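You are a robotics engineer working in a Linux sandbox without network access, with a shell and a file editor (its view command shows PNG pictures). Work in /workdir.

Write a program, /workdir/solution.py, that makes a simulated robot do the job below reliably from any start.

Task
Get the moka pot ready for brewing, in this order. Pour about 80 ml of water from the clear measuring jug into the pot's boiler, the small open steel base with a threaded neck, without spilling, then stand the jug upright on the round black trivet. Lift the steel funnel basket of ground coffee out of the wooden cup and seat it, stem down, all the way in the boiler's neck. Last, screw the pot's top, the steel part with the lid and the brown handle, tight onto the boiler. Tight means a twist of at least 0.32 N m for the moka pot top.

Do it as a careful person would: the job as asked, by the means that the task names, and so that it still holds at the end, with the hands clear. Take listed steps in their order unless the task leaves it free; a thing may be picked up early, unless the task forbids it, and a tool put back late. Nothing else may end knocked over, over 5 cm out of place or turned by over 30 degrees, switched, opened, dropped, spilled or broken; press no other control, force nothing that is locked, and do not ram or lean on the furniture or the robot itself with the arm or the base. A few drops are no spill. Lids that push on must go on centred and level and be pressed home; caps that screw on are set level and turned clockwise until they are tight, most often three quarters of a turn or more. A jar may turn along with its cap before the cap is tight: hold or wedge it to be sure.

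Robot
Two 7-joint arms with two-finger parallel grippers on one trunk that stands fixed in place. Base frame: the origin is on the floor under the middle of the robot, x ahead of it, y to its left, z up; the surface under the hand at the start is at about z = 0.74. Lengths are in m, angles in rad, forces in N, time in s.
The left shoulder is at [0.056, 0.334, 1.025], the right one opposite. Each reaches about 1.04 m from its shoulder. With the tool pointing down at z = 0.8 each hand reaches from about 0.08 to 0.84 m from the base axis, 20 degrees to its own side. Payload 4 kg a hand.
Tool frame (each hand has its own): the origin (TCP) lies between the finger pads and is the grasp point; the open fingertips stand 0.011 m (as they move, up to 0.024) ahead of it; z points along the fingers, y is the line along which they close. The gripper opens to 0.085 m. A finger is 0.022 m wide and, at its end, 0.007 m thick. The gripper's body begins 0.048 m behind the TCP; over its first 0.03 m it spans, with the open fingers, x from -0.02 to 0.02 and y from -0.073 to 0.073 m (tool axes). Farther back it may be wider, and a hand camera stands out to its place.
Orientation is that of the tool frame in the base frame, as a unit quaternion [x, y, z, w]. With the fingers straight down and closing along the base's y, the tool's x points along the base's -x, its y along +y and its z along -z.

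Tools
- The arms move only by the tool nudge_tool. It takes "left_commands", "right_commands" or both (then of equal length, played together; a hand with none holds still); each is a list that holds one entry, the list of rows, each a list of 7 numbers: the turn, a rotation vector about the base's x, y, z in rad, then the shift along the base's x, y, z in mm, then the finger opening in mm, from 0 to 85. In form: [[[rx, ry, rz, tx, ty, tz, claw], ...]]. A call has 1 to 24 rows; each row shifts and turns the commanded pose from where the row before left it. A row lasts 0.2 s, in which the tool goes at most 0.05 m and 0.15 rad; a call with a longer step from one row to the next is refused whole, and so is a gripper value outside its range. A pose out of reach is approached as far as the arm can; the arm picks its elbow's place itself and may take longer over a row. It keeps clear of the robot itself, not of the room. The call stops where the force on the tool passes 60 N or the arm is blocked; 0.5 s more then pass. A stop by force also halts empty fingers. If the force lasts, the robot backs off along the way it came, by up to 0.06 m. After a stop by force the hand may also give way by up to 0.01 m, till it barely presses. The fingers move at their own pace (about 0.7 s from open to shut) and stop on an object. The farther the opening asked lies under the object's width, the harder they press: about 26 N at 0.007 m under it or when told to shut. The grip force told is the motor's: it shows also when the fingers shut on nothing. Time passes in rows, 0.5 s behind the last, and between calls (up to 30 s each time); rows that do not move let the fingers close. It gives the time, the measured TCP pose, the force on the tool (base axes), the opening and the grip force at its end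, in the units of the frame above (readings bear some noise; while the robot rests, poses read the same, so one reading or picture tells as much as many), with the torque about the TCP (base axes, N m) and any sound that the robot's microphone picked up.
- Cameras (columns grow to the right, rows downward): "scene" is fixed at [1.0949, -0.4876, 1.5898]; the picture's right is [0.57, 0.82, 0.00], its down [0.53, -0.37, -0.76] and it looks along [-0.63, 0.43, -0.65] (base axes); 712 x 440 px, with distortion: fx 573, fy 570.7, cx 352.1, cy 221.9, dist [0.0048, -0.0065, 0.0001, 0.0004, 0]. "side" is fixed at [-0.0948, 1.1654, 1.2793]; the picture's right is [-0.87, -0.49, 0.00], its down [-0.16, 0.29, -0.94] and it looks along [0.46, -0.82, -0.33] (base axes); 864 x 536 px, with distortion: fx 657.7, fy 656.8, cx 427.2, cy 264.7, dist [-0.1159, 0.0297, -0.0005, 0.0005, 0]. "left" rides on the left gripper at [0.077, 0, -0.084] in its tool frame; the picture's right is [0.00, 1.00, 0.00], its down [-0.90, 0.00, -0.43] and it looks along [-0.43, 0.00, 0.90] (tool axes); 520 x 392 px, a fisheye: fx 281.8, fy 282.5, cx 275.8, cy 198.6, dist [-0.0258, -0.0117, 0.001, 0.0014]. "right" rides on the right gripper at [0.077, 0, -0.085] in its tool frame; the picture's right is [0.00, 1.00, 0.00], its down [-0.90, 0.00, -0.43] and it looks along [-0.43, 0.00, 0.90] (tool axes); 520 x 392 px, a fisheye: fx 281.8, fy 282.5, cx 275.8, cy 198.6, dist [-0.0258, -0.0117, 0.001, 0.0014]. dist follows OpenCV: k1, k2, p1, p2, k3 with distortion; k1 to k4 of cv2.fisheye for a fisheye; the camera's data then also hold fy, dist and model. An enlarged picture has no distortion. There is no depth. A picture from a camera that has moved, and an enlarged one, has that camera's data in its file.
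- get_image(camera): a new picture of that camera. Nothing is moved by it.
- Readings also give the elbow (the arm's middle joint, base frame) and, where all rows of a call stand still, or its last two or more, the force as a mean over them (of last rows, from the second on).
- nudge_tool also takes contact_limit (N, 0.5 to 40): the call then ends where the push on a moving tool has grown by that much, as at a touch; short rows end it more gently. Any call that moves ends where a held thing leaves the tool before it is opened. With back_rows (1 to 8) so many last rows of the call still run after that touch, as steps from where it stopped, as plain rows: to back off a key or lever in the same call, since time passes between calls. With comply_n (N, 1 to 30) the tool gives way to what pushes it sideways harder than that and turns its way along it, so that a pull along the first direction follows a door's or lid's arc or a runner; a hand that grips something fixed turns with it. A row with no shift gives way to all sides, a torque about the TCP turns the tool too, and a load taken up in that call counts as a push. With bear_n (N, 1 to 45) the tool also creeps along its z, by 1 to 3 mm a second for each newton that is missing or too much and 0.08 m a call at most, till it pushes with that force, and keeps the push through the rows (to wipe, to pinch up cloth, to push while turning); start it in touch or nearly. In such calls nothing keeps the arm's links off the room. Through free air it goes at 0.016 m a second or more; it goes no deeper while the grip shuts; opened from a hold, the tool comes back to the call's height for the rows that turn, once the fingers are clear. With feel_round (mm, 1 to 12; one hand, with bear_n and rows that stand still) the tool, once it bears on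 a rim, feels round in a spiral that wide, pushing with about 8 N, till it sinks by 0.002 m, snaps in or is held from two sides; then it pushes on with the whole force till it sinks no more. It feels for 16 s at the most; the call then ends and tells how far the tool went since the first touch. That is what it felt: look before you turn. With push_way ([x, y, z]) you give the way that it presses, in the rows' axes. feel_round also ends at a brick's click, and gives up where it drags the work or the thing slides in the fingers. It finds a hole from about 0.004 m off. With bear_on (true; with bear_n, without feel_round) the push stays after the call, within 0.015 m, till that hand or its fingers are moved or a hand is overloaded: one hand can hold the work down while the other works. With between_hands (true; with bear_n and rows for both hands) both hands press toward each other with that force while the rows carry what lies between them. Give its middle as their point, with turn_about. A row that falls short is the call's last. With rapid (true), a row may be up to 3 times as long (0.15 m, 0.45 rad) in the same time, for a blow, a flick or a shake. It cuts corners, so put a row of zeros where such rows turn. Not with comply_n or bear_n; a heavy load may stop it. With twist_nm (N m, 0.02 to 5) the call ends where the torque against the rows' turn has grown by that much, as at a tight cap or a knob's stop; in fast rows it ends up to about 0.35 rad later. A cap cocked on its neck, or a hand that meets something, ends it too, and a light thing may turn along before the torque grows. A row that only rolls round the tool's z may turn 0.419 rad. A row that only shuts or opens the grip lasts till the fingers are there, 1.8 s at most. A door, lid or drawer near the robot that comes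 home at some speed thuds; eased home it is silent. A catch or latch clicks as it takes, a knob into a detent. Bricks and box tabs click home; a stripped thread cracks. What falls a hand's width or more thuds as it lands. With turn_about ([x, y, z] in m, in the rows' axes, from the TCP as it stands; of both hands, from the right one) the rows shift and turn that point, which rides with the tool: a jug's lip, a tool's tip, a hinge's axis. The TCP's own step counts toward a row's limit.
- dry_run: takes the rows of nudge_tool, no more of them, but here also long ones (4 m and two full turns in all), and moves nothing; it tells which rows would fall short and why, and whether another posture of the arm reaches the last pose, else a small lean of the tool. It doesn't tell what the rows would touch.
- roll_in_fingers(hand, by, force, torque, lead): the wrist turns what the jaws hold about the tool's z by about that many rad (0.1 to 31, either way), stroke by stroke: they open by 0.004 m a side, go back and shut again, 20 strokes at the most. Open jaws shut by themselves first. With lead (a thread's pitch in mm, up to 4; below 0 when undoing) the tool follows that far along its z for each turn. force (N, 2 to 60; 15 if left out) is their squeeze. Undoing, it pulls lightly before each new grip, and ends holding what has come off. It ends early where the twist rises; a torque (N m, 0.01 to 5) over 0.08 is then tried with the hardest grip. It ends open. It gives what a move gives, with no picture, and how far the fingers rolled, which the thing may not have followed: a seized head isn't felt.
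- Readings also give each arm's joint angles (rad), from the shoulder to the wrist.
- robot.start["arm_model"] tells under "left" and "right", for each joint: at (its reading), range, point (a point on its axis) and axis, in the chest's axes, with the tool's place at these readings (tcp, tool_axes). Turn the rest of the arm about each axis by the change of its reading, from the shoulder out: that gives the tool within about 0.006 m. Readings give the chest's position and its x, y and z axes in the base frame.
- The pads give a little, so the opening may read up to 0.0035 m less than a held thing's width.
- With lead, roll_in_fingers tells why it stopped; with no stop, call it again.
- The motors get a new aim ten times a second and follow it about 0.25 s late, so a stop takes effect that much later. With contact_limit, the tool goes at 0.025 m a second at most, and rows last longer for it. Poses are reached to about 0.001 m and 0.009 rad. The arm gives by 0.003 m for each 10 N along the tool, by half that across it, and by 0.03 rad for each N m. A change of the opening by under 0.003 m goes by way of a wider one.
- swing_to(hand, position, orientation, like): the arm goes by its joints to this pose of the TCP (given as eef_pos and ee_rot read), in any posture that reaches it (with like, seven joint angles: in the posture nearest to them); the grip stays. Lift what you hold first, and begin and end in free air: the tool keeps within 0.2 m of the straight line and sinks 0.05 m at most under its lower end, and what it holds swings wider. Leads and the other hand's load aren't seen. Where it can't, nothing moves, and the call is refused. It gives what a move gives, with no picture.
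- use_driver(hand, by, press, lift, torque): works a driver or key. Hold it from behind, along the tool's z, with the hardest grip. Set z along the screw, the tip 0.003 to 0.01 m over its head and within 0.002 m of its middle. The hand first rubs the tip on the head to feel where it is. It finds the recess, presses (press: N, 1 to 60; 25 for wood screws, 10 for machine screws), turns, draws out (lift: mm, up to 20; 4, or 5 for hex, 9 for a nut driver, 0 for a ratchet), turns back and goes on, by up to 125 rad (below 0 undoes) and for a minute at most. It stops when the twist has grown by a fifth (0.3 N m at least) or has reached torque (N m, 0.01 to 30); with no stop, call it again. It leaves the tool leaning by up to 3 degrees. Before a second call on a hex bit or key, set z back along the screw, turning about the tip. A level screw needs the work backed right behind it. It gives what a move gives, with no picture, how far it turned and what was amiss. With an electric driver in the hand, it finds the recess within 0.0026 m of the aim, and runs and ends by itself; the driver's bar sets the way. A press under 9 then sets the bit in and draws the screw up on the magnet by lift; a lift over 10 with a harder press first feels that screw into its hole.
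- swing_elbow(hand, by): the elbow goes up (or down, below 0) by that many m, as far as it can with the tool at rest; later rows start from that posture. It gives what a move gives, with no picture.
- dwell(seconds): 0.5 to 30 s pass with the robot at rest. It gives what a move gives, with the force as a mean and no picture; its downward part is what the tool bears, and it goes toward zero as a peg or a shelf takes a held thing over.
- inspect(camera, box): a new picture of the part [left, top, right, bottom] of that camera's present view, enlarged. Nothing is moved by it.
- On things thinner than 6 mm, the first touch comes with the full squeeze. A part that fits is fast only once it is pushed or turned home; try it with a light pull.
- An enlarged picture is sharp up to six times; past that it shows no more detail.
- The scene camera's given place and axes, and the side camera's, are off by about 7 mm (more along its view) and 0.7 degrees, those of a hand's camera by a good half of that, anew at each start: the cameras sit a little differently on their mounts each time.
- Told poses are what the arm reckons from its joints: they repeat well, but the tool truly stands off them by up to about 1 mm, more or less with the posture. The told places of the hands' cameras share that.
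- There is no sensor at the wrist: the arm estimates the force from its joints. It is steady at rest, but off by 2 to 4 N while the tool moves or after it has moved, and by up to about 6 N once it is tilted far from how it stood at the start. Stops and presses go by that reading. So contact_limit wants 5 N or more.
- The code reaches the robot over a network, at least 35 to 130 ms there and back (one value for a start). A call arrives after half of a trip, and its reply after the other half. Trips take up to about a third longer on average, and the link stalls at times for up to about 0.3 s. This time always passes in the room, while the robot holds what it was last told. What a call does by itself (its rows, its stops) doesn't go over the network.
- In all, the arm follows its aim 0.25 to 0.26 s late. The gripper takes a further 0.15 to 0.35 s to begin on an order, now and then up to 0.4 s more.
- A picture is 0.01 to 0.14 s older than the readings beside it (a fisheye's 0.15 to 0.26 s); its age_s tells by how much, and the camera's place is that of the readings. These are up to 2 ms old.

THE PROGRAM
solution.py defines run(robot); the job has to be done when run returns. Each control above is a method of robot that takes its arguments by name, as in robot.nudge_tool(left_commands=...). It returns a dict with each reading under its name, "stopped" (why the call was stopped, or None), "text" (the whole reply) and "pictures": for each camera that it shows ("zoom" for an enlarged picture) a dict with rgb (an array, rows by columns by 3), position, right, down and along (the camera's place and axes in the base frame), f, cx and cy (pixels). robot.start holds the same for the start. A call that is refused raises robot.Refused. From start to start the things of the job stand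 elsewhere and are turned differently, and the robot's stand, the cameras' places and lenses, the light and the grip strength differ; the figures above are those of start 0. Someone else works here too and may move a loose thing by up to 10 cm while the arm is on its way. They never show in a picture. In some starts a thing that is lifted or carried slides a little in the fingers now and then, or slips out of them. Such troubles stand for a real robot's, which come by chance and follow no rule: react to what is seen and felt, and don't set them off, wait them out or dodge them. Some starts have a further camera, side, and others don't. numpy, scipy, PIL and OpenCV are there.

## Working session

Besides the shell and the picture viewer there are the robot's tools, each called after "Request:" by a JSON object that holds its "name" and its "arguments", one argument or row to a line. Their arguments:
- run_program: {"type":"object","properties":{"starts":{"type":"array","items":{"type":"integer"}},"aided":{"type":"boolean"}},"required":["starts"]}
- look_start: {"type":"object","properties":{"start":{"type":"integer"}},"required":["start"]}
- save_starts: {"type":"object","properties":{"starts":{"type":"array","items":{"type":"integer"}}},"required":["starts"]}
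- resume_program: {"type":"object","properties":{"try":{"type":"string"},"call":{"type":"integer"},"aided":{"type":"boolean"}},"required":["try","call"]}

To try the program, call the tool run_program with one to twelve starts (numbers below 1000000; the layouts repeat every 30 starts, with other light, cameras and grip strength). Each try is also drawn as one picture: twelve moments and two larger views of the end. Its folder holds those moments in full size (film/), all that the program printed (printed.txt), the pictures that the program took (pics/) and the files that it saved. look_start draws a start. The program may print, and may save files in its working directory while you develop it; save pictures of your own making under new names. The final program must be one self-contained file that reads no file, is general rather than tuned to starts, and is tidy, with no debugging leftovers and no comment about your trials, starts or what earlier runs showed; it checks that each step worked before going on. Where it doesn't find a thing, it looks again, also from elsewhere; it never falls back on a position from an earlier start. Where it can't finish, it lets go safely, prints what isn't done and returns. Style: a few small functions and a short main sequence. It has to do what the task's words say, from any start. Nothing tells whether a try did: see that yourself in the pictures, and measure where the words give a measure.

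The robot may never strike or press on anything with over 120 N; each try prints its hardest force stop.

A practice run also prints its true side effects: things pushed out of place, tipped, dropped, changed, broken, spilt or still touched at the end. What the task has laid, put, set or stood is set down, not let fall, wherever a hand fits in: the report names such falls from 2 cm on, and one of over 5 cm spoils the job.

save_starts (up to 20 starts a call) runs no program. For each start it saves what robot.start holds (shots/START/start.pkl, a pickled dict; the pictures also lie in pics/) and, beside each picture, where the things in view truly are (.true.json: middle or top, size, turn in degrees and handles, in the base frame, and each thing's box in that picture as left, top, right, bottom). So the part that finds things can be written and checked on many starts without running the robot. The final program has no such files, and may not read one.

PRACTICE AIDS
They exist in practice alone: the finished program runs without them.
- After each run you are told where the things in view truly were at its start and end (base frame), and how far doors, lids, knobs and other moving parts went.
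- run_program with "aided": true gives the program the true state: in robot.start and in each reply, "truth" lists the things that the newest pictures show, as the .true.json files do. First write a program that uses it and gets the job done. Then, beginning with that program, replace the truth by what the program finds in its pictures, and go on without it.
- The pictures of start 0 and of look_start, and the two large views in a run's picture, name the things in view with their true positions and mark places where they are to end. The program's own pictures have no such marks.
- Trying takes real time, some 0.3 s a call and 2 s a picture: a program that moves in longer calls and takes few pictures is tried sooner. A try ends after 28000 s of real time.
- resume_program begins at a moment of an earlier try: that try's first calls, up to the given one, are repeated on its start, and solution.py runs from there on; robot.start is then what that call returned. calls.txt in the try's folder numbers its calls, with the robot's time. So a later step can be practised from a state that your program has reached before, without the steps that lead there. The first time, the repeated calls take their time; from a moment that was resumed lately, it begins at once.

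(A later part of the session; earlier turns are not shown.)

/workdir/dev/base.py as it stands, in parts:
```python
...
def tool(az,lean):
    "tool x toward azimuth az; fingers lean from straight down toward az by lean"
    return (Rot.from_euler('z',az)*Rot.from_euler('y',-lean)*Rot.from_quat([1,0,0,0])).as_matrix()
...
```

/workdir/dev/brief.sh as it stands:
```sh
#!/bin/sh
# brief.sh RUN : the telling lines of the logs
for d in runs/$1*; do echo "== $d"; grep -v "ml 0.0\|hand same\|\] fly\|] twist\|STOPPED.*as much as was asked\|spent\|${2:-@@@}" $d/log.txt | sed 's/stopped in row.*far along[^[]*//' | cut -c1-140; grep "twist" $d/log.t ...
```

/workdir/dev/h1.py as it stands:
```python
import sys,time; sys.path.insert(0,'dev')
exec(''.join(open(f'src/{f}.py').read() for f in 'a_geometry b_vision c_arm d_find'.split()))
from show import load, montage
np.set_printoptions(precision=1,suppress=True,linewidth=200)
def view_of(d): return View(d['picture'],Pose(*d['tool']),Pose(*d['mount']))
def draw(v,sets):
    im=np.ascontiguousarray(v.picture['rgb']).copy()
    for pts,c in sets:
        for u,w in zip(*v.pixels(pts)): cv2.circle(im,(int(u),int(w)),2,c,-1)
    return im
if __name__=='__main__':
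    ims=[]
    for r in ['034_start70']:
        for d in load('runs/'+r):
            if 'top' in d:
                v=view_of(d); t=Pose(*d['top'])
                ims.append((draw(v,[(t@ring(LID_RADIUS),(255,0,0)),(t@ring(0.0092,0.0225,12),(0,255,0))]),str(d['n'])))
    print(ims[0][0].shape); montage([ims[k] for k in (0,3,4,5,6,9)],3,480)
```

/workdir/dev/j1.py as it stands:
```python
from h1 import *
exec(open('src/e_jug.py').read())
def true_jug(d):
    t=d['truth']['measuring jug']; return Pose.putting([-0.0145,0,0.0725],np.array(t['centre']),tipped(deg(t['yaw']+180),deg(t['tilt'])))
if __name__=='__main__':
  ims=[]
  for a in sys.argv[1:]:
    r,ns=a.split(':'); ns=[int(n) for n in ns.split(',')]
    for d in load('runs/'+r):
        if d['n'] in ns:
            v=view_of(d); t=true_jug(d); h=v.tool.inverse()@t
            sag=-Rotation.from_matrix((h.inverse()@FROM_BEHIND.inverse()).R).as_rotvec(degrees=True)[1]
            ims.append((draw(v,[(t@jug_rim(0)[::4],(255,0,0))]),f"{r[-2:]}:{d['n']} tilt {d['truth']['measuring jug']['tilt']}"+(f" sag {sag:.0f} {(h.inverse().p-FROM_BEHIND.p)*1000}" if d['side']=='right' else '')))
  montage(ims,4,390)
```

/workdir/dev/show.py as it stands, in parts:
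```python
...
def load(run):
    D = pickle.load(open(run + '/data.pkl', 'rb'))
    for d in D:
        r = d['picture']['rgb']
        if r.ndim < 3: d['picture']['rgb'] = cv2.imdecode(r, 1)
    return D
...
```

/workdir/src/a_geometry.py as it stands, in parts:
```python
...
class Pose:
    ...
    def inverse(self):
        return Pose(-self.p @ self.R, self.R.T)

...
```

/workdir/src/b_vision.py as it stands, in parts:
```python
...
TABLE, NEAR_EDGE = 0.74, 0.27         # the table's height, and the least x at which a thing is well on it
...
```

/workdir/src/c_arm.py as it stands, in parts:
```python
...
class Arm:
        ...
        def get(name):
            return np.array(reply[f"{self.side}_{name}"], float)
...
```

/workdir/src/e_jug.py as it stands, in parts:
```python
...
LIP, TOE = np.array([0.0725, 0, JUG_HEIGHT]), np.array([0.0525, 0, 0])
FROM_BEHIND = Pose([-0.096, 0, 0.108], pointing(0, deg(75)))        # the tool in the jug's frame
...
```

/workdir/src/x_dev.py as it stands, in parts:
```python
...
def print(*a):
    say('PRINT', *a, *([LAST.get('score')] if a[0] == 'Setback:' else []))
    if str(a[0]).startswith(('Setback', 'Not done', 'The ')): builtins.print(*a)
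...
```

```bash
cd /workdir; sh dev/brief.sh 036_start301 "confirm\|mount"; sh dev/brief.sh 036_start303 "confirm\|mount\|ml " | head -70
```

```text
== runs/036_start301
[34] ==== step True clock 74.6 wall 101
[55] ==== step True clock 114.2 wall 143
[73] jug in hand NEW 0 [0.56] sag 13.1 [-4.   0.8  1.6] tilt 42.9 true 43 lip err [ 1.1  2.  -1.8] used [ 1.1  2.  -1.8]
[78] carry r [0.932 0.   ] [ 0.373 -0.46   0.936] strain 0.89 [-0.9  0.8  0.   1.6 -0.5  1.7  2.7] [-1.   0.8 -0.3  1.6 -0.4  1.6  2.6] t 15
[79] jug in hand NEW 0 [0.49] sag 15.2 [-5.9  2.8  1.4] tilt 32.5 true 33 lip err [ 1.2  4.7 -2.5] used [ 1.2  4.7 -2.5]
[85] PRINT Setback: the jug has slid far in the fingers [0.51, 0.68]
[90] carry r [0.931 0.25 ] [ 0.307 -0.391  0.936] strain 0.95 [-0.9  0.8  0.   1.9 -0.5  1.6  2.9] [-1.1  0.8 -0.3  1.9 -0.4  1.6  2.7] t 17
[91]   ! STOPPED right nudge_tool stopped in row 10 (right hand): touch
[92]   ! STOPPED right nudge_tool stopped in row 7 (right hand): touch
[93]   ! STOPPED right nudge_tool stopped in row 7 (right hand): touch
[107] PRINT Setback: lost sight of the jug None
[132] PRINT Setback: could not find the jug None
[155] PRINT Setback: could not find the jug None
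[178] PRINT Setback: could not find the jug None
[178] ==== step False clock 377.0 wall 2168
[184] PRINT Not done: pouring the water, standing the jug on the trivet, putting the funnel into the boiler, seating the funnel, screwing th

== runs/036_start303
[39] ==== step True clock 76.4 wall 108
[60] ==== step True clock 118.0 wall 154
[79] jug in hand NEW 0 [0.64] sag 13.2 [ 1.8 -0.5 -0.6] tilt 43.3 true 43 lip err [-0.6 -0.   1. ] used [-0.6 -0.   1. ]
[84] carry r [0.931 0.   ] [ 0.397 -0.099  0.931] strain 0.88 [-0.1  0.6  0.   2.2 -1.3  1.1  2.7] [-0.5  0.6 -0.6  2.2 -1.1  0.8  2.5] t 16
[90] jug in hand NEW 1 [0.71, 0.48] sag 17.1 [1.8 0.8 0.9] tilt 53.5 true 54 lip err [1.5 0.3 1.9] used [1.5 0.3 1.9]
[145] ==== step True clock 199.3 wall 1055
[150] carry r [0.93 0.  ] [ 0.396 -0.099  0.933] strain 0.91 [-0.1  0.6  0.   2.2 -1.3  1.2  2.8] [-0.3  0.6 -0.3  2.2 -1.2  1.   2.7] t 208
[155] carry r [0.983 0.12 ] [0.297 0.342 0.947] strain 0.62 [ 1.   0.7  0.   1.8  1.  -0.6 -0.6] [ 0.9  0.7 -0.3  1.8 -2.3  0.5  2.7] t 216.
[156] sure trivet 0.49 [0.6 1.4 0. ]
[157] PRINT Setback: the jug has slid far in the fingers [0.02, 0.44, 0.53]
[162] carry r [0.996 0.   ] [0.297 0.484 0.947] strain 0.69 [ 1.1  1.   0.   1.4  0.7 -0.7 -0.4] [ 1.1  1.  -0.1  1.4 -2.5  0.7  2.8] t 223.
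[163]   ! STOPPED right nudge_tool stopped in row 24 (right hand): touch
[164]   ! STOPPED right nudge_tool stopped in row 10 (right hand): the arm was blocked (forearm on something outside)
[164]   > ['the right forearm leant on something, up to 60 N', 'hardest press of base, trunk or arm so far: 60 N']
[165]   > ['the right forearm leant on something, up to 9 N', 'hardest press of base, trunk or arm so far: 60 N']
[166]   > ['the right forearm leant on something, up to 12 N', 'hardest press of base, trunk or arm so far: 60 N']
[167]   ! STOPPED right nudge_tool stopped in row 3 (right hand): the arm was blocked
[167]   > ['the right forearm leant on something, up to 21 N', 'hardest press of base, trunk or arm so far: 60 N']
[168]   > ['hardest press of base, trunk or arm so far: 60 N']
[169]   > ['hardest press of base, trunk or arm so far: 60 N']
[170]   > ['hardest press of base, trunk or arm so far: 60 N']
[171]   > ['hardest press of base, trunk or arm so far: 60 N']
[172]   > ['hardest press of base, trunk or arm so far: 60 N']
[173]   > ['hardest press of base, trunk or arm so far: 60 N']
[177]   > ['hardest press of base, trunk or arm so far: 60 N']
[180]   > ['hardest press of base, trunk or arm so far: 60 N']
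[182]   > ['hardest press of base, trunk or arm so far: 60 N']
[185]   > ['hardest press of base, trunk or arm so far: 60 N']
[186]   > ['hardest press of base, trunk or arm so far: 60 N']
[187]   > ['hardest press of base, trunk or arm so far: 60 N']
[188]   > ['hardest press of base, trunk or arm so far: 60 N']
[189]   > ['hardest press of base, trunk or arm so far: 60 N']
[190]   > ['hardest press of base, trunk or arm so far: 60 N']
[191] PRINT Setback: the jug has slid far in the fingers [0.32, 0.39, 0.49]
[192]   > ['hardest press of base, trunk or arm so far: 60 N']
[193]   > ['hardest press of base, trunk or arm so far: 60 N']
[196]   > ['hardest press of base, trunk or arm so far: 60 N']
[196] carry r [0.916 0.   ] [0.255 0.488 0.916] strain 0.74 [ 1.2  1.   0.   1.3  1.1 -0.4 -0.8] [ 1.2  1.  -0.1  1.3 -2.1  0.3  2.4] t 280.
[197]   > ['hardest press of base, trunk or arm so far: 60 N']
[198]   > ['hardest press of base, trunk or arm so far: 60 N']
[199]   > ['hardest press of base, trunk or arm so far: 60 N']
[200]   > ['hardest press of base, trunk or arm so far: 60 N']
[201]   > ['hardest press of base, trunk or arm so far: 60 N']
[202]   > ['hardest press of base, trunk or arm so far: 60 N']
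[203]   > ['hardest press of base, trunk or arm so far: 60 N']
[204]   > ['hardest press of base, trunk or arm so far: 60 N']
[205]   > ['hardest press of base, trunk or arm so far: 60 N']
[206]   > ['hardest press of base, trunk or arm so far: 60 N']
[208]   > ['hardest press of base, trunk or arm so far: 60 N']
[209]   > ['hardest press of base, trunk or arm so far: 60 N']
[210]   > ['hardest press of base, trunk or arm so far: 60 N']
[211]   > ['hardest press of base, trunk or arm so far: 60 N']
[212] jug in hand NEW 0 [0.77] sag 7.8 [-1.3  0.9 -1. ] tilt 37.7 true 38 lip err [-0.2  0.9  1.9] used [-0.2  0.9  1.9]
[214]   ! STOPPED right nudge_tool stopped in row 7 (right hand): the held thing left the tool
[214]   > ['hardest press of base, trunk or arm so far: 60 N']
[214] PRINT Setback: the right hand does not get where it should (stopped in row 7 (right hand): the held thing left the tool; the commanded
[215]   > ['hardest press of base, trunk or arm so far: 60 N']
[216]   > ['hardest press of base, trunk or arm so far: 60 N']
[217]   > ['hardest press of base, trunk or arm so far: 60 N']
[218]   > ['hardest press of base, trunk or arm so far: 60 N']
[219]   > ['hardest press of base, trunk or arm so far: 60 N']
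[220]   > ['hardest press of base, trunk or arm so far: 60 N']
[222]   > ['hardest press of base, trunk or arm so far: 60 N']
[224]   > ['hardest press of base, trunk or arm so far: 60 N']
[226]   > ['hardest press of base, trunk or arm so far: 60 N']
[229]   > ['hardest press of base, trunk or arm so far: 60 N']
[231]   > ['hardest press of base, trunk or arm so far: 60 N']
[234]   > ['hardest press of base, trunk or arm so far: 60 N']
[235]   > ['hardest press of base, trunk or arm so far: 60 N']
```

View /workdir/runs/036_start301/film.png

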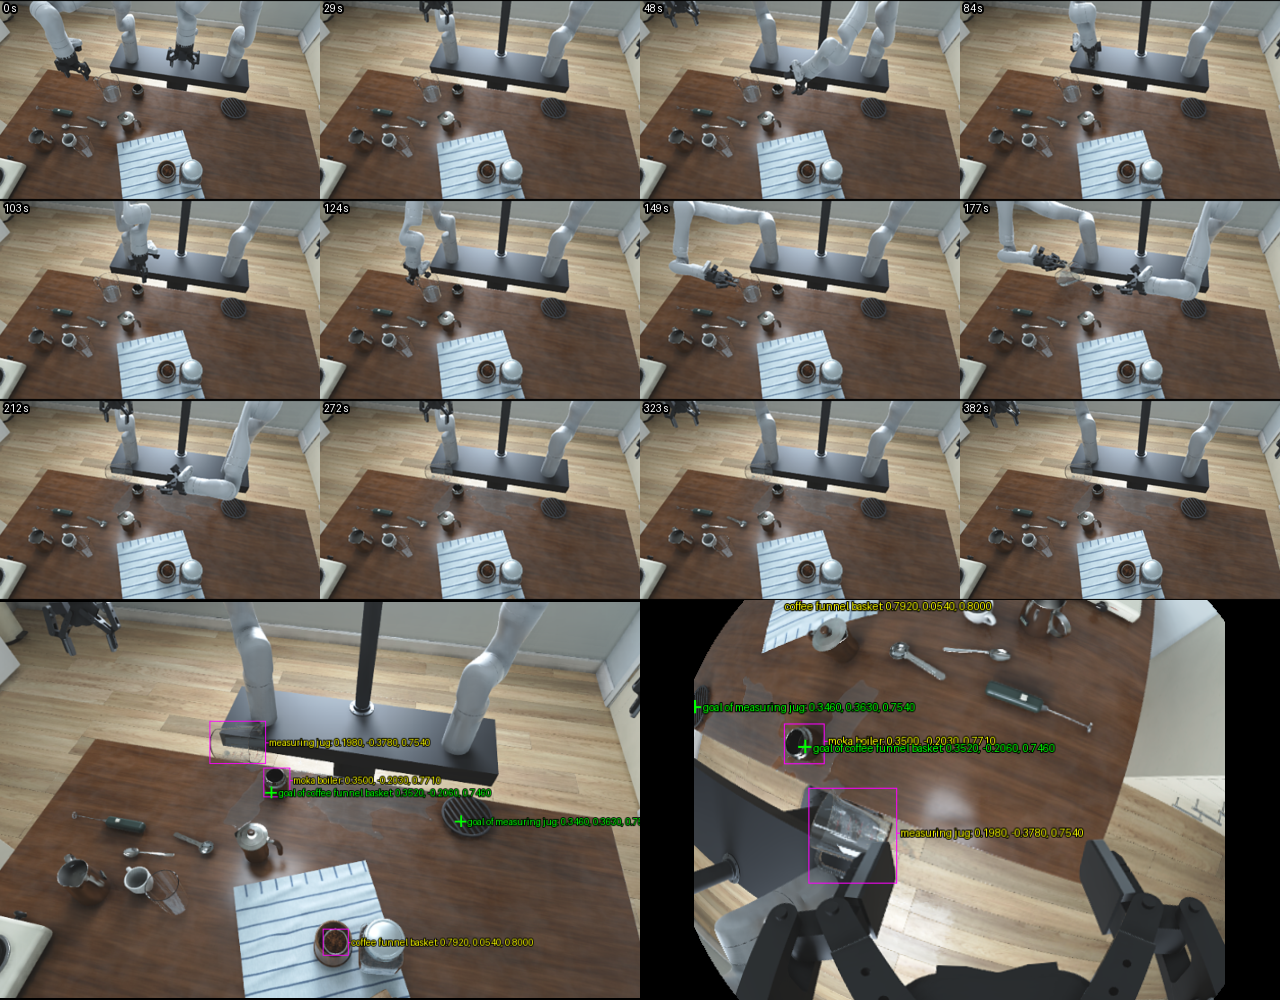

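```bash
cd /workdir && cat > dev/j8.py <<'EOF'
from j1 import *
for r in sys.argv[1:]:
  print(r)
  for d in load('runs/'+r):
    if 'tag' in d and 'see_held_jug' in d['tag'] and d['side']=='right':
        v=view_of(d); t=true_jug(d); h=(v.tool.inverse()@t).inverse()
        sag=-Rotation.from_matrix((h@FROM_BEHIND.inverse()).R).as_rotvec(degrees=True)[1]
        new=(round(sag/2),*np.round((h.p-FROM_BEHIND.p)*200))
        if new!=globals().get('old'): print('  ',d['n'],'tilt',d['truth']['measuring jug']['tilt'],'sag %.0f'%sag,(h.p-FROM_BEHIND.p)*1000,'toe z %.0f'%(((t@TOE)[2]-TABLE)*1000), np.round(t.p*100))
        old=new
EOF
python dev/j8.py $(cd runs; ls -d 036*); python dev/show.py 036_start301 4 390 73-107; sed -n 84,100p runs/036_start301/calls.txt | cut -c1-220
```

```text
036_start301
   73 tilt 43 sag 13 [-0.8  0.3  1.5] toe z 10 [ 40. -38.  79.]
   79 tilt 33 sag 16 [0.1 0.5 0.7] toe z 25 [ 37. -44.  79.]
   83 tilt 54 sag 20 [-0.7  1.  -0.3] toe z 27 [ 37. -38.  81.]
   88 tilt 39 sag 27 [0.5 0.4 0.1] toe z 13 [ 37. -37.  79.]
036_start302
   91 tilt 38 sag 8 [ 0.7  0.4 -2.3] toe z 17 [ 46. -16.  79.]
   163 tilt 31 sag 9 [ 0.5 -0.7 -2.5] toe z 26 [ 49. -10.  79.]
036_start303
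   79 tilt 43 sag 13 [1.5 0.2 1.4] toe z 14 [ 37. -30.  79.]
   85 tilt 32 sag 15 [ 2.2 -0.9  1. ] toe z 20 [40. -8. 79.]
   89 tilt 54 sag 18 [ 1.3 -0.3  1. ] toe z 21 [40. -3. 80.]
   151 tilt 32 sag 19 [ 1.9 -0.9  0.5] toe z 23 [40. -8. 79.]
   157 tilt 55 sag 42 [-4.9  0.  -1. ] toe z 20 [30. 31. 80.]
   191 tilt 47 sag 17 [  7.2  -0.6 -18.2] toe z 29 [30. 47. 81.]
   212 tilt 38 sag 8 [-1.1 -0.6  0.6] toe z 17 [25. 50. 79.]
   250 tilt 35 sag 13 [-1.3 -0.1  0.3] toe z 18 [40. -8. 79.]
   256 tilt 52 sag 35 [1.6 0.4 0.5] toe z 35 [ 40. -13.  82.]
036_start304
   73 tilt 38 sag 8 [-1.   1.4 -0.9] toe z 16 [ 37. -19.  79.]
   155 tilt 39 sag 16 [-3.3  1.4  0.2] toe z 28 [32. 39. 80.]
036_start305
   75 tilt 37 sag 7 [-0.1  0.1 -1.1] toe z 19 [ 33. -56.  79.]
   81 tilt 37 sag 14 [-0.8  0.  -0.5] toe z 16 [ 38. -23.  79.]
   128 tilt 63 sag 13 [-6.   0.7  2.7] toe z 20 [ 39. -16.  81.]
   143 tilt 64 sag 13 [-4.9  0.1  3.2] toe z 31 [ 39. -16.  82.]
   159 tilt 30 sag 14 [-5.9 -1.7  3. ] toe z 36 [36. 48. 80.]
036_start306
   73 tilt 39 sag 9 [ 2.5  1.2 -0.8] toe z 17 [ 39. -46.  79.]
   79 tilt 31 sag 10 [ 2.4  0.1 -0.9] toe z 23 [ 42. -31.  79.]
   86 tilt 52 sag 9 [ 2.7  0.4 -0.3] toe z 22 [ 41. -25.  80.]
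   90 tilt 54 sag 9 [ 2.2  0.3 -0.9] toe z 22 [ 41. -25.  80.]
   106 tilt 59 sag 9 [ 1.9  0.4 -0. ] toe z 21 [ 41. -25.  81.]
   110 tilt 61 sag 10 [ 1.8  0.3 -1.5] toe z 22 [ 41. -25.  81.]
   128 tilt 63 sag 9 [2.7 1.4 0.1] toe z 27 [ 41. -26.  81.]
   138 tilt 64 sag 9 [ 1.9  0.  -1.2] toe z 29 [ 41. -25.  82.]
   153 tilt 44 sag 24 [-2.9  0.7  4.1] toe z 21 [44. 15. 80.]
   195 tilt 32 sag 2 [ 1.5 -0.5 -0.1] toe z 23 [31. 28. 79.]
   199 tilt 35 sag 5 [1.5 0.1 0.3] toe z 19 [ 42. -32.  79.]
   205 tilt 38 sag 12 [0.  0.8 1.4] toe z 33 [42. 16. 80.]
036_start307
   73 tilt 37 sag 7 [-1.2  1.2  0.1] toe z 18 [ 37. -31.  79.]
   87 tilt 53 sag 7 [-0.4  0.7  0.1] toe z 27 [ 34. -19.  81.]
   91 tilt 55 sag 7 [-0.7  0.1  0. ] toe z 26 [ 34. -20.  81.]
   103 tilt 59 sag 7 [-0.1  0.2  0.4] toe z 26 [ 34. -20.  81.]
   107 tilt 61 sag 7 [-0.7  0.  -0.5] toe z 27 [ 34. -20.  81.]
   111 tilt 62 sag 7 [-0.9  0.6  0.4] toe z 26 [ 34. -20.  81.]
   125 tilt 64 sag 8 [-0.7 -0.5 -1. ] toe z 30 [ 34. -20.  82.]
   137 tilt 64 sag 7 [-1.1  0.8 -0. ] toe z 31 [ 34. -20.  82.]
   152 tilt 32 sag 7 [-0.6 -0.1 -1.1] toe z 43 [51. 45. 81.]
036_start308
   74 tilt 43 sag 13 [-1.3 -0.3  0.5] toe z 12 [ 39. -24.  79.]
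   84 tilt 54 sag 17 [-0.6  0.5 -0. ] toe z 20 [ 34. -20.  80.]
   100 tilt 57 sag 17 [-0.9  0.3 -0.6] toe z 23 [ 34. -20.  81.]
   108 tilt 59 sag 17 [-0.7 -0.2  1.3] toe z 22 [ 34. -20.  81.]
   112 tilt 61 sag 17 [-0.7  0.3  0.4] toe z 23 [ 34. -20.  81.]
   116 tilt 62 sag 16 [-0.6  0.   1.6] toe z 26 [ 34. -20.  81.]
   134 tilt 64 sag 17 [-0.9 -0.  -0.3] toe z 30 [ 34. -20.  82.]
   154 tilt 34 sag 20 [-0.7  0.  -0.6] toe z 35 [35. 30. 80.]
   172 tilt 40 sag 10 [-1.6 -0.2  1.6] toe z 14 [35. 46. 79.]
036_start309
   84 tilt 38 sag 8 [ 1.8 -0.1 -2.2] toe z 18 [ 38. -20.  79.]
   105 tilt 55 sag 8 [ 1.9  0.3 -2.6] toe z 21 [ 38. -17.  80.]
   109 tilt 56 sag 8 [ 1.7 -0.9 -1.3] toe z 19 [ 38. -17.  80.]
   117 tilt 59 sag 8 [ 2.  -0.5 -2.7] toe z 20 [ 38. -18.  81.]
   131 tilt 63 sag 8 [ 1.4  0.4 -2. ] toe z 26 [ 39. -18.  81.]
   156 tilt 30 sag 8 [ 1.4  0.6 -2.6] toe z 23 [ 39. -23.  79.]
   162 tilt 30 sag 8 [ 2.1 -0.2 -2.4] toe z 38 [40. 22. 80.]
036_start310
   74 tilt 30 sag 1 [ 0.6  0.3 -1.5] toe z 27 [ 35. -40.  79.]
   87 tilt 54 sag 2 [-1.5  0.3 -0. ] toe z 21 [ 32. -25.  80.]
   143 tilt 35 sag 6 [-3.4  0.3  1. ] toe z 20 [ 33. -31.  79.]
   149 tilt 38 sag 13 [-5.1 -0.5  3. ] toe z 31 [48. 38. 80.]
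036_start311
   76 tilt 30 sag 0 [-0.5  0.6 -0.4] toe z 26 [ 38. -13.  79.]
036_start32
   77 tilt 44 sag 14 [-0.7 -0.7 -0.8] toe z 12 [ 47. -17.  79.]
   106 tilt 59 sag 15 [-1.4 -0.4 -1.3] toe z 24 [52. -4. 81.]
   110 tilt 60 sag 15 [-1.3 -0.2 -1. ] toe z 24 [52. -4. 81.]
   136 tilt 64 sag 15 [-2.2  0.6 -1.3] toe z 29 [52. -4. 82.]
   154 tilt 34 sag 18 [-2.3  0.  -0.8] toe z 40 [38. 10. 81.]
   175 tilt 31 sag 1 [-0.2  0.5 -0.2] toe z 24 [38. 29. 79.]
13
84 164.2 s inspect
85 167.4 s nudge_tool
86 168.4 s nudge_tool
87 169.3 s nudge_tool
88 169.4 s inspect
89 169.7 s dry_run
90 172.1 s nudge_tool
91 174.6 s nudge_tool
92 176.7 s nudge_tool
93 178.7 s nudge_tool
94 179.9 s nudge_tool
95 182.6 s nudge_tool
96 184.0 s nudge_tool
97 184.9 s nudge_tool
98 189.0 s swing_to
99 189.1 s inspect
100 189.3 s get_image
```

View /tmp/m.png

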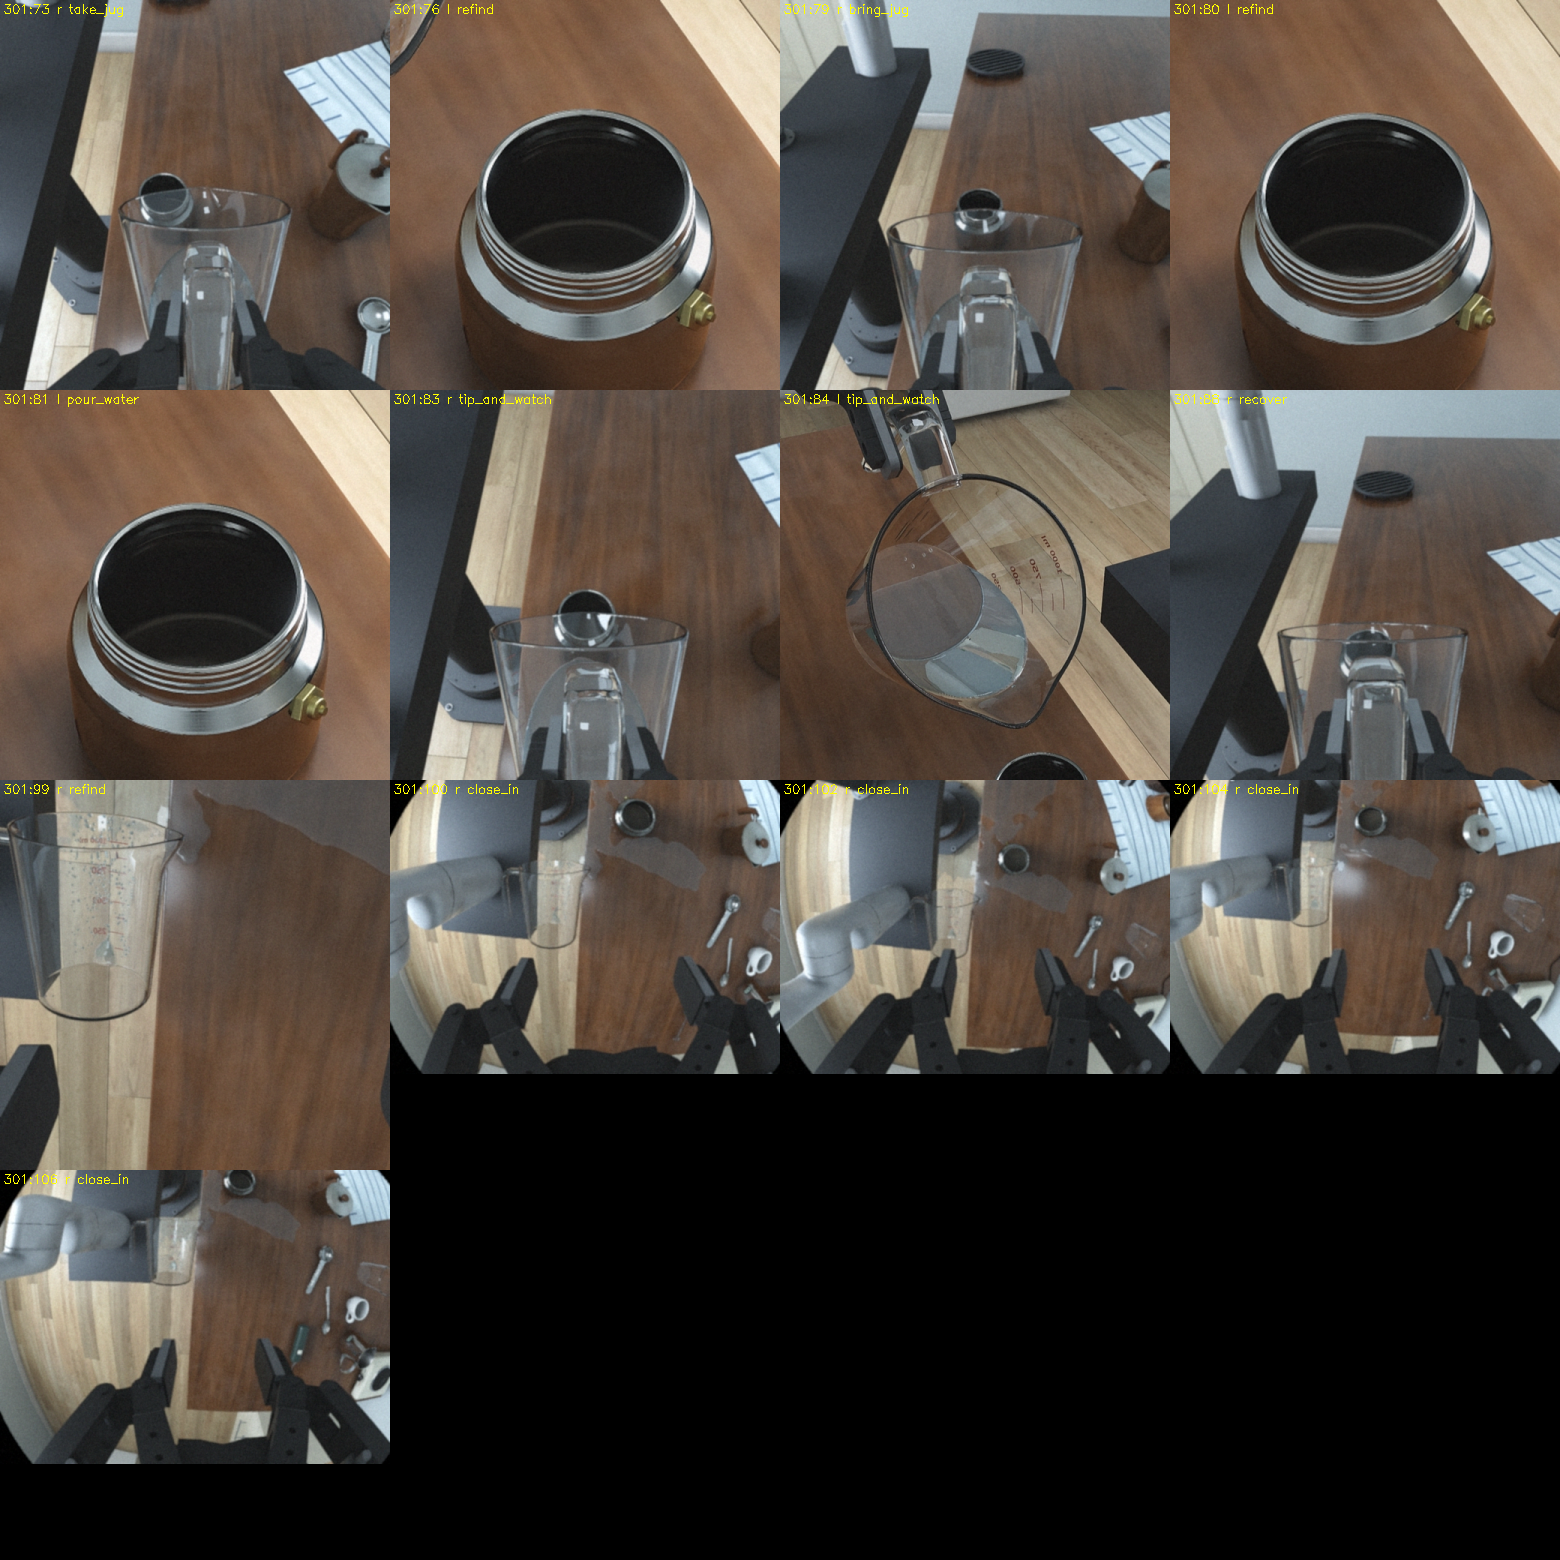

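```bash
cd /workdir && for s in 32 302 304 305 306 307 308 309 310 311; do echo "== $s"; grep "funnel in hand\|seated\|  at \|Setback\|top in hand\|MOVED" runs/036_start$s/log.txt | cut -c1-150 | grep -v "could not find"; done
```

```text
== 32
[154] PRINT Setback: the jug has slid far in the fingers [0.67]
[202]   at [311.7 -17.3  98.4] [-1. -2.  2.] [ 0.14 -0.07  0.24] 0.0
[202] PRINT Setback: the right hand does not get where it should (stopped in row 8 (right hand): the held thing left the tool; the commanded pose is n
== 302
[62] PRINT Setback: the jug is not in the fingers None
[187] funnel in hand 0.81 [-3.2 -0.7 14.3] [ 0.931  0.114 -0.347] tilt 1.1 true 0 err [-0.7  3.6 -1.6]
[191] funnel in hand 0.84 [-4.3 -0.7 14.2] [ 0.923  0.137 -0.36 ] tilt 1.3 true 1 err [-0.4  3.5 -1.7]
[193]   at [ 0.7 -0.4 41.7] [ 3. -1. -2.] [0.31 0.07 0.77] 0.0541
[194] funnel in hand 0.84 [-5.3 -0.8 13.4] [ 0.912  0.18  -0.368] tilt 2.6 true 2 err [-1.1  3.1 -1.4]
[195]   at [-0.2  0.4 14.2] [ 1. -1.  5.] [0.16 0.18 0.7 ] 0.0541
[199] seated? 0.87 [ 0.6  0.1 -0.2] 2.3 [0.537, 0.125, 0.775] 0
[211] top in hand same 0.64 [ -0.2  -0.5 -13.5] in-hand tilt 0.2 w 0.0804 true tilt 0 err [ 0.7  1.4 -0.5]
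[215] top in hand NEW 0.51 [ -2.2  -0.1 -13.9] in-hand tilt 8.1 w 0.0804 true tilt 0 err [ 1.1 -0.2 -2.3]
[217] top in hand NEW 0.49 [ -0.8  -1.1 -15. ] in-hand tilt 6.3 w 0.0804 true tilt 8 err [ 5.5 -2.2 -3.9]
[218]   at [-0.1  0.1 94.4] [-0.  1. -3.] [-0.06 -0.06  0.02] 0.0801
[219]   at [-2.6  2.2 92.9] [-4. -0.  7.] [ 0.06 -0.03 -0.22] 0.0801
[220] top in hand NEW 0.55 [ -1.4  -0.6 -13. ] in-hand tilt 9.9 w 0.0801 true tilt 2 err [ 1.8 -0.1 -3.7]
[221] MOVED moka boiler [0.537, 0.122, 0.772] -100.0 [0.535, 0.128, 0.772] -100.0 0
[221] MOVED coffee funnel basket [0.538, 0.124, 0.776] -12.0 [0.536, 0.131, 0.775] -12.0 0
[221]   at [-1.   6.3 78.6] [ 1.  1. -2.] [-0.15 -0.09 -0.09] 0.0801
[222] top in hand same 0.55 [ -1.1  -0.8 -13.7] in-hand tilt 8.3 w 0.0801 true tilt 0 err [ 0.4 -0.2 -3.9]
[263]   at [ 9.9 19.8 72.1] [-1. -2.  0.] [0.06 0.26 0.08] 0.0804
== 304
[174] funnel in hand 0.81 [-3.   0.2 14.7] [ 0.92   0.136 -0.369] tilt 1.2 true 1 err [-0.9  0.3 -1.5]
[178] funnel in hand 0.85 [-3.3  0.8 14.9] [ 0.92   0.136 -0.369] tilt 0.5 true 1 err [-1.2  0.9 -0.8]
[180]   at [ 0.4  0.5 42.1] [ 1.  0. -1.] [ 0.45 -0.05  0.4 ] 0.054
[181] funnel in hand 0.84 [-3.2  0.4 14.9] [ 0.922  0.134 -0.363] tilt 0.3 true 1 err [-0.5  0.9 -1.4]
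[182]   at [-0.   0.7 20.7] [ 1. -1. -1.] [ 0.59 -0.07  0.06] 0.0536
[183] PRINT Setback: the funnel does not go into the boiler's neck None
[186] funnel in hand 0.84 [-1.5  0.5 15.5] [ 0.959  0.198 -0.203] tilt 10.0 true 10 err [-0.6 -0.4 -0.7]
[190] funnel in hand 0.82 [-1.4  0.3 15.2] [ 0.958  0.195 -0.211] tilt 0.2 true 0 err [-0.8  0.9 -0.6]
[192]   at [ 0.6  0.2 41.6] [-1.  2. -0.] [ 0.05 -0.17  0.04] 0.0536
[193] funnel in hand 0.82 [-1.6  0.6 15.3] [ 0.956  0.203 -0.214] tilt 0.2 true 0 err [-0.9  0.5 -1. ]
[194]   at [ 0.3 -0.1 17.3] [1. 0. 1.] [ 0.03 -0.03  0.38] 0.0536
[198] seated? 0.86 [ 1.1 -0.9  0.2] 1.1 [0.317, 0.073, 0.775] 0
[210] top in hand same 0.64 [ -0.3   0.7 -14.4] in-hand tilt 0.2 w 0.0803 true tilt 0 err [-0.3  0.5 -0.8]
[214] top in hand same 0.63 [  0.2   0.5 -13.3] in-hand tilt 1.5 w 0.0799 true tilt 1 err [-0.4 -0.5  0.6]
[216] top in hand same 0.63 [  0.1   0.  -13.6] in-hand tilt 1.3 w 0.0799 true tilt 1 err [-0.   0.2  0.6]
[217]   at [ 0.3 -0.5 91.8] [-0.  0. -1.] [ 0.05 -0.05  0.15] 0.0799
[218]   at [ 0.6  0.8 91.9] [ 0. -2.  8.] [-0.01  0.09  0.02] 0.0799
[219] top in hand same 0.64 [ -0.    0.5 -13.5] in-hand tilt 1.5 w 0.0799 true tilt 1 err [-0.4 -0.   0.4]
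[220]   at [-0.4  0.4 81.4] [ 0.  1. -2.] [0.04 0.16 0.17] 0.0799
[221] top in hand same 0.66 [  0.3   0.9 -14.4] in-hand tilt 0.1 w 0.0799 true tilt 0 err [-0.1 -0.5 -1.1]
[248] MOVED moka boiler [0.32, 0.081, 0.771] 29.0 [0.322, 0.087, 0.771] 15.0 0
[248] MOVED coffee funnel basket [0.317, 0.08, 0.775] -9.0 [0.32, 0.086, 0.775] -23.0 0
== 305
[178] funnel in hand 0.79 [-2.8  1.1 14.2] [ 0.931  0.105 -0.35 ] tilt 1.5 true 0 err [ 2.  -0.6 -1.5]
[182] funnel in hand 0.83 [-2.8  0.8 15. ] [ 0.934  0.107 -0.341] tilt 0.4 true 1 err [ 1.3  0.1 -1.4]
[184]   at [ 0.3  0.1 41.8] [-2.  0.  4.] [-0.55 -0.04 -0.41] 0.0548
[185] funnel in hand 0.85 [-3.1  0.6 14.7] [ 0.935  0.098 -0.34 ] tilt 0.3 true 0 err [ 2.1  0.6 -1. ]
[186]   at [ 0.5 -1.2 12.8] [-2. -1.  9.] [-0.36  0.17 -0.2 ] 0.0548
[190] seated? 0.89 [ 0.5 -1.4 11.1] 8.6 [0.426, -0.003, 0.787] 9
[192] MOVED coffee funnel basket [0.426, -0.003, 0.787] -1.0 [0.426, -0.001, 0.775] -3.0 0
[192] PRINT Setback: the funnel does not go all the way in None
[198] seated? 0.85 [ 0.7 -4.1  0.4] 1.5 [0.426, -0.001, 0.775] 0
[210] top in hand same 0.61 [  0.3   1.1 -14.4] in-hand tilt 0.2 w 0.0804 true tilt 0 err [-0.7 -0.  -0.7]
[214] PRINT Setback: the top has slid far in the fingers [0.59, 0.74]
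[220]   at [  72.6 -138.2   27.6] [-1.  1.  3.] [-0.2  -0.07 -0.09] 0.0804
[237] top in hand same 0.58 [  1.    0.8 -14.9] in-hand tilt 0.1 w 0.0804 true tilt 0 err [-0.2 -0.4 -0. ]
[241] top in hand same 0.56 [  0.6   0.5 -14.4] in-hand tilt 0.4 w 0.0804 true tilt 0 err [ 0.1 -0.8  0.2]
[243] top in hand same 0.59 [  1.    0.9 -14.9] in-hand tilt 0.1 w 0.0804 true tilt 0 err [ 0.2 -0.6 -0.9]
[244]   at [ 0.1 -0.  82. ] [ 0. -0. -1.] [0.16 0.04 0.03] 0.0804
[245]   at [ 0.2  0.  81.9] [-4. -3.  9.] [ 0.22 -0.06  0.06] 0.0804
[246] top in hand same 0.6 [  1.1   0.7 -15.4] in-hand tilt 0.1 w 0.0804 true tilt 0 err [-0.2 -0.6 -0.6]
[275] MOVED moka boiler [0.435, 0.008, 0.771] -32.0 [0.441, 0.007, 0.771] -50.0 0
[275] MOVED coffee funnel basket [0.433, 0.009, 0.775] -23.0 [0.439, 0.01, 0.775] -41.0 0
== 306
[153] PRINT Setback: the jug has slid far in the fingers [0.54]
[163] MOVED moka pot top [0.58, -0.131, 0.787] -90.0 [0.591, -0.157, 0.787] -108.0 0
[170] PRINT Setback: the jug's handle is out of reach None
[224] funnel in hand 0.81 [-3.3 -0.4 16.2] [ 0.924  0.121 -0.362] tilt 2.2 true 1 err [ 0.2  1.6 -2.1]
[229] funnel in hand 0.85 [-4.8  0.  15.9] [ 0.914  0.162 -0.373] tilt 2.7 true 3 err [-0.1  1.1 -2.2]
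[231]   at [ 0.8  0.  42.3] [2. 2. 3.] [-0.73  0.26  0.13] 0.0537
[232] funnel in hand 0.83 [-5.2 -0.2 15.6] [ 0.914  0.162 -0.373] tilt 0.3 true 1 err [-0.7  1.  -2.4]
[233]   at [-0.1  0.2 12. ] [ 3.  2. 10.] [-0.72  0.38  0.24] 0.0537
[237] seated? 0.85 [ 0.7  0.8 -0.6] 1.1 [0.38, -0.088, 0.775] 0
[253] top in hand same 0.61 [  0.1  -0.3 -13.7] in-hand tilt 0.5 w 0.0805 true tilt 0 err [ 0.3  0.3 -0.5]
[257] PRINT Setback: the top has slid far in the fingers [0.59, 0.72]
[263]   at [  89.4 -118.7   28.1] [ 0.  1. -0.] [-0.15  0.13 -0.19] 0.0807
[280] top in hand NEW 0.63 [ -1.2  -0.4 -14.7] in-hand tilt 0.8 w 0.0805 true tilt 0 err [-1.2 -1.1 -1.6]
[284] top in hand same 0.63 [ -1.   -0.3 -14.3] in-hand tilt 0.8 w 0.0805 true tilt 1 err [-0.4 -1.7 -2. ]
[286] top in hand same 0.64 [ -1.   -0.7 -14.3] in-hand tilt 1.3 w 0.0799 true tilt 1 err [-0.5 -1.5 -2. ]
[287]   at [ 0.8  0.7 89.4] [ 0.  1. -1.] [-0.11  0.06 -0.16] 0.0799
[288]   at [ 0.3 -0.2 81.6] [-0.  2.  1.] [-0.15 -0.04 -0.13] 0.0797
[289] top in hand same 0.66 [ -1.3  -0.5 -14.5] in-hand tilt 2.6 w 0.0797 true tilt 1 err [ 0.3  0.1 -0.9]
[290] MOVED moka boiler [0.378, -0.086, 0.771] 106.0 [0.382, -0.081, 0.771] 95.0 0
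== 307
[171] funnel in hand 0.8 [-2.3  1.2 14.5] [ 0.933  0.11  -0.343] tilt 0.4 true 1 err [ 0.9 -0.7 -1.1]
[176] funnel in hand 0.86 [-2.2  0.9 14.7] [ 0.936  0.093 -0.341] tilt 1.4 true 2 err [ 0.5  0.5 -1.3]
[178]   at [ 0.1  0.1 42.5] [-0.  1. -1.] [ 0.13 -0.03  0.01] 0.0547
[179] funnel in hand 0.84 [-2.5  0.5 15.3] [ 0.936  0.093 -0.341] tilt 0.4 true 0 err [ 0.5  0.7 -1.5]
[180]   at [-0.   0.1 13.1] [ 2. -0.  3.] [0.21 0.19 0.3 ] 0.0547
[184] seated? 0.87 [ 0.2 -0.9  0.7] 1.1 [0.313, -0.031, 0.775] 0
[196] top in hand same 0.6 [ -0.4   1.4 -15.9] in-hand tilt 0.5 w 0.0802 true tilt 0 err [-0.1 -0.2 -0.5]
[200] top in hand same 0.64 [ -1.    0.9 -15.3] in-hand tilt 0.2 w 0.0802 true tilt 0 err [-0.1  0.4 -0.5]
[202] top in hand same 0.6 [ -1.1   1.  -15.7] in-hand tilt 0.1 w 0.0802 true tilt 0 err [ 0.   0.7 -0.6]
[203]   at [ 0.6  0.2 81.9] [-0. -0. -2.] [ 0.01 -0.08  0.02] 0.0802
[204]   at [ 0.6  0.1 81.9] [-2. -2.  9.] [-0.02 -0.02  0.02] 0.0802
[205] top in hand same 0.6 [ -1.1   0.7 -15.4] in-hand tilt 0.1 w 0.0802 true tilt 0 err [ 0.2 -0.1 -0.6]
== 308
[151] PRINT Setback: the trivet seems to have been moved [0.39]
[201] funnel in hand 0.78 [-1.5  0.3 13.5] [ 0.939  0.1   -0.33 ] tilt 3.2 true 4 err [-1.4 -0.2  1. ]
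[206] funnel in hand 0.86 [-1.7  0.3 14.7] [ 0.935  0.094 -0.341] tilt 0.8 true 1 err [0.4 0.5 0.5]
[208]   at [ 0.5  0.9 42.2] [ 2. -2.  1.] [-0.09 -0.12 -0.06] 0.0549
[209] funnel in hand 0.85 [-1.9 -0.2 14. ] [ 0.932  0.092 -0.35 ] tilt 0.5 true 1 err [ 0.  -0.1 -0.3]
[210]   at [-0.1 -0.6 17.4] [ 3. -2.  2.] [ 0.04 -0.04  0.13] 0.0543
[214] seated? 0.82 [-0.3 -2.4 17.9] 27.4 [0.302, -0.023, 0.793] 20
[216] MOVED coffee funnel basket [0.302, -0.023, 0.793] 22.0 [0.307, -0.02, 0.795] 22.0 29
[216] PRINT Setback: the funnel does not go all the way in None
[222] seated? 0.85 [-1.9 -2.5 18.2] 21.3 [0.307, -0.02, 0.795] 29
[224] PRINT Setback: the funnel does not go all the way in None
[230] seated? 0.88 [-2.5 -2.8 19.1] 24.8 [0.309, -0.019, 0.796] 34
[232] PRINT Setback: the funnel does not go all the way in None
[238] seated? 0.87 [-3.4 -2.  18.7] 24.5 [0.308, -0.018, 0.797] 35
[240] PRINT Setback: the funnel does not go all the way in None
[246] seated? 0.88 [-7.9  3.8 18.2] 28.0 [0.304, -0.012, 0.797] 36
[262] top in hand same 0.6 [ -0.8   0.4 -15.8] in-hand tilt 0.8 w 0.0803 true tilt 0 err [-0.3  1.2  0.4]
[277] PRINT Setback: lost sight of the boiler None
[280] top in hand same 0.61 [ -0.5   0.5 -15.5] in-hand tilt 0.8 w 0.0801 true tilt 0 err [-0.7  0.7  0.1]
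[293] top in hand same 0.59 [  0.5   0.5 -16.7] in-hand tilt 0.5 w 0.0801 true tilt 0 err [-0.7  0.7  0.1]
[306] top in hand same 0.58 [  0.6   0.5 -16.7] in-hand tilt 0.3 w 0.0801 true tilt 1 err [-0.7  0.7  0.1]
[320] top in hand same 0.6 [ -0.7   0.5 -15.4] in-hand tilt 1.5 w 0.0801 true tilt 1 err [-0.7  0.7  0.1]
[323]   at [137.7 -79.2  28.9] [ 1. -2. -1.] [ 0.33  0.1  -0.05] 0.0801
== 309
[181] funnel in hand 0.78 [-2.2  0.  14.8] [ 0.929  0.128 -0.346] tilt 1.0 true 0 err [0.3 1.9 0.1]
[186] funnel in hand 0.82 [-1.9 -0.2 15. ] [ 0.932  0.131 -0.338] tilt 0.6 true 1 err [-0.4  1.4 -0.8]
[188]   at [ 0.7 -0.2 42.2] [-1.  1. -1.] [ 0.   -0.14 -0.09] 0.0544
[189] funnel in hand 0.82 [-2.7 -0.1 14.9] [ 0.93   0.133 -0.343] tilt 0.6 true 1 err [-0.6  1.5 -0.9]
[190]   at [-0.1  0.1 14.2] [ 0. -1.  5.] [ 0.14 -0.01  0.01] 0.0544
[194] seated? 0.85 [-0.2  1.  -1.1] 0.8 [0.355, -0.008, 0.775] 0
[206] top in hand same 0.64 [  0.3   0.2 -13.5] in-hand tilt 0.7 w 0.0804 true tilt 0 err [-0.2 -0.2  0. ]
[210] top in hand same 0.65 [  0.   -0.3 -12.7] in-hand tilt 0.2 w 0.0804 true tilt 0 err [ 0.7 -0.5 -0.3]
[212] top in hand same 0.64 [ -0.3   0.1 -13.1] in-hand tilt 0.1 w 0.0804 true tilt 0 err [-0.1 -0.   0.1]
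[213]   at [ 0.2 -0.3 82.4] [-0.  1. -4.] [-0.09 -0.09 -0.07] 0.0804
[214]   at [ 0.3 -0.3 82.3] [-3. -2. 10.] [-0.14 -0.02 -0.05] 0.0804
[215] top in hand same 0.63 [  0.2  -0.1 -12.7] in-hand tilt 0.1 w 0.0804 true tilt 0 err [ 0.7 -0.3 -0.2]
== 310
[168] funnel in hand 0.8 [-2.7 -0.5 14.8] [ 0.928  0.124 -0.352] tilt 0.7 true 0 err [-0.   1.3 -0.6]
[173] funnel in hand 0.86 [-2.8 -0.7 14.9] [ 0.927  0.113 -0.358] tilt 0.5 true 1 err [-0.3  0.9 -1. ]
[175]   at [ 1.   0.1 42.3] [ 0. -0.  0.] [-0.14 -0.08  0.18] 0.0542
[176] funnel in hand 0.83 [-3.  -1.3 14.8] [ 0.927  0.113 -0.358] tilt 0.5 true 1 err [-0.4  0.6 -1.5]
[177]   at [ 0.1 -0.4 13.2] [2. 0. 8.] [-0.22  0.1   0.45] 0.0542
[181] seated? 0.87 [ 1.  -1.   0.5] 0.4 [0.273, -0.082, 0.775] 0
[193] top in hand same 0.7 [ -1.   -0.2 -13.9] in-hand tilt 0.2 w 0.0803 true tilt 0 err [-0.3  0.1 -0.5]
[197] top in hand same 0.71 [ -1.3  -0.2 -13.4] in-hand tilt 0.9 w 0.0803 true tilt 0 err [ 0.5 -0.2 -0.5]
[199] top in hand NEW 0.66 [ -1.5  -0.5 -13.4] in-hand tilt 1.1 w 0.0803 true tilt 0 err [ 0.1 -1.  -1.6]
[200]   at [ 0.2  0.7 90.6] [ 0.  1. -3.] [-0.14  0.03  0.01] 0.0803
[201]   at [ 0.2  0.4 83.2] [-0.  0. -3.] [-0.08 -0.04  0.07] 0.0803
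[202] top in hand NEW 0.69 [ -1.7  -0.8 -13.7] in-hand tilt 4.0 w 0.0803 true tilt 3 err [-0.4  0.7 -1.1]
== 311
[171] funnel in hand 0.78 [-2.2  0.5 14.3] [ 0.925  0.124 -0.358] tilt 1.8 true 1 err [ 0.3 -0.1 -0.8]
[176] funnel in hand 0.84 [-2.5  0.4 14.5] [ 0.927  0.116 -0.356] tilt 0.7 true 2 err [-0.   0.1 -1.7]
[178]   at [ 0.2  0.8 41.7] [-1. -1.  2.] [-0.35 -0.31 -0.56] 0.0543
[179] funnel in hand 0.78 [-2.6  0.3 14.6] [ 0.927  0.11  -0.359] tilt 0.3 true 1 err [ 0.   0.4 -2. ]
[180]   at [ 0.3  1.4 19.5] [-0. -2.  0.] [-0.06 -0.14 -0.37] 0.054
[184] seated? 0.82 [ 0.4 -2.9  1.1] 1.0 [0.319, 0.103, 0.775] 0
[196] top in hand same 0.62 [ -0.2   1.  -14.7] in-hand tilt 0.4 w 0.0805 true tilt 0 err [ 0.  -0.5 -0.5]
[200] top in hand same 0.62 [ -0.1   1.1 -14.9] in-hand tilt 0.6 w 0.0805 true tilt 0 err [0.4 0.1 0.1]
[202] top in hand same 0.57 [ -0.2   0.6 -15.2] in-hand tilt 0.2 w 0.0805 true tilt 0 err [-0.  -0.1 -0.7]
[203]   at [ 0.  -0.2 91.2] [ 1.  1. -0.] [-0.18 -0.14 -0.32] 0.0805
[204]   at [ 0.1 -0.4 91.1] [-1. -2.  8.] [-0.2  -0.05 -0.26] 0.0805
[205] top in hand same 0.57 [  0.1   1.  -14.9] in-hand tilt 0.2 w 0.0805 true tilt 0 err [-0.6 -0.6 -0.4]
[206]   at [ 2.1  0.1 81.8] [-0.  0. -2.] [-0.04 -0.25 -0.06] 0.0805
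[207] top in hand same 0.56 [ -0.2   1.  -15.2] in-hand tilt 0.2 w 0.0805 true tilt 0 err [-0.6 -0.1 -0.7]
```

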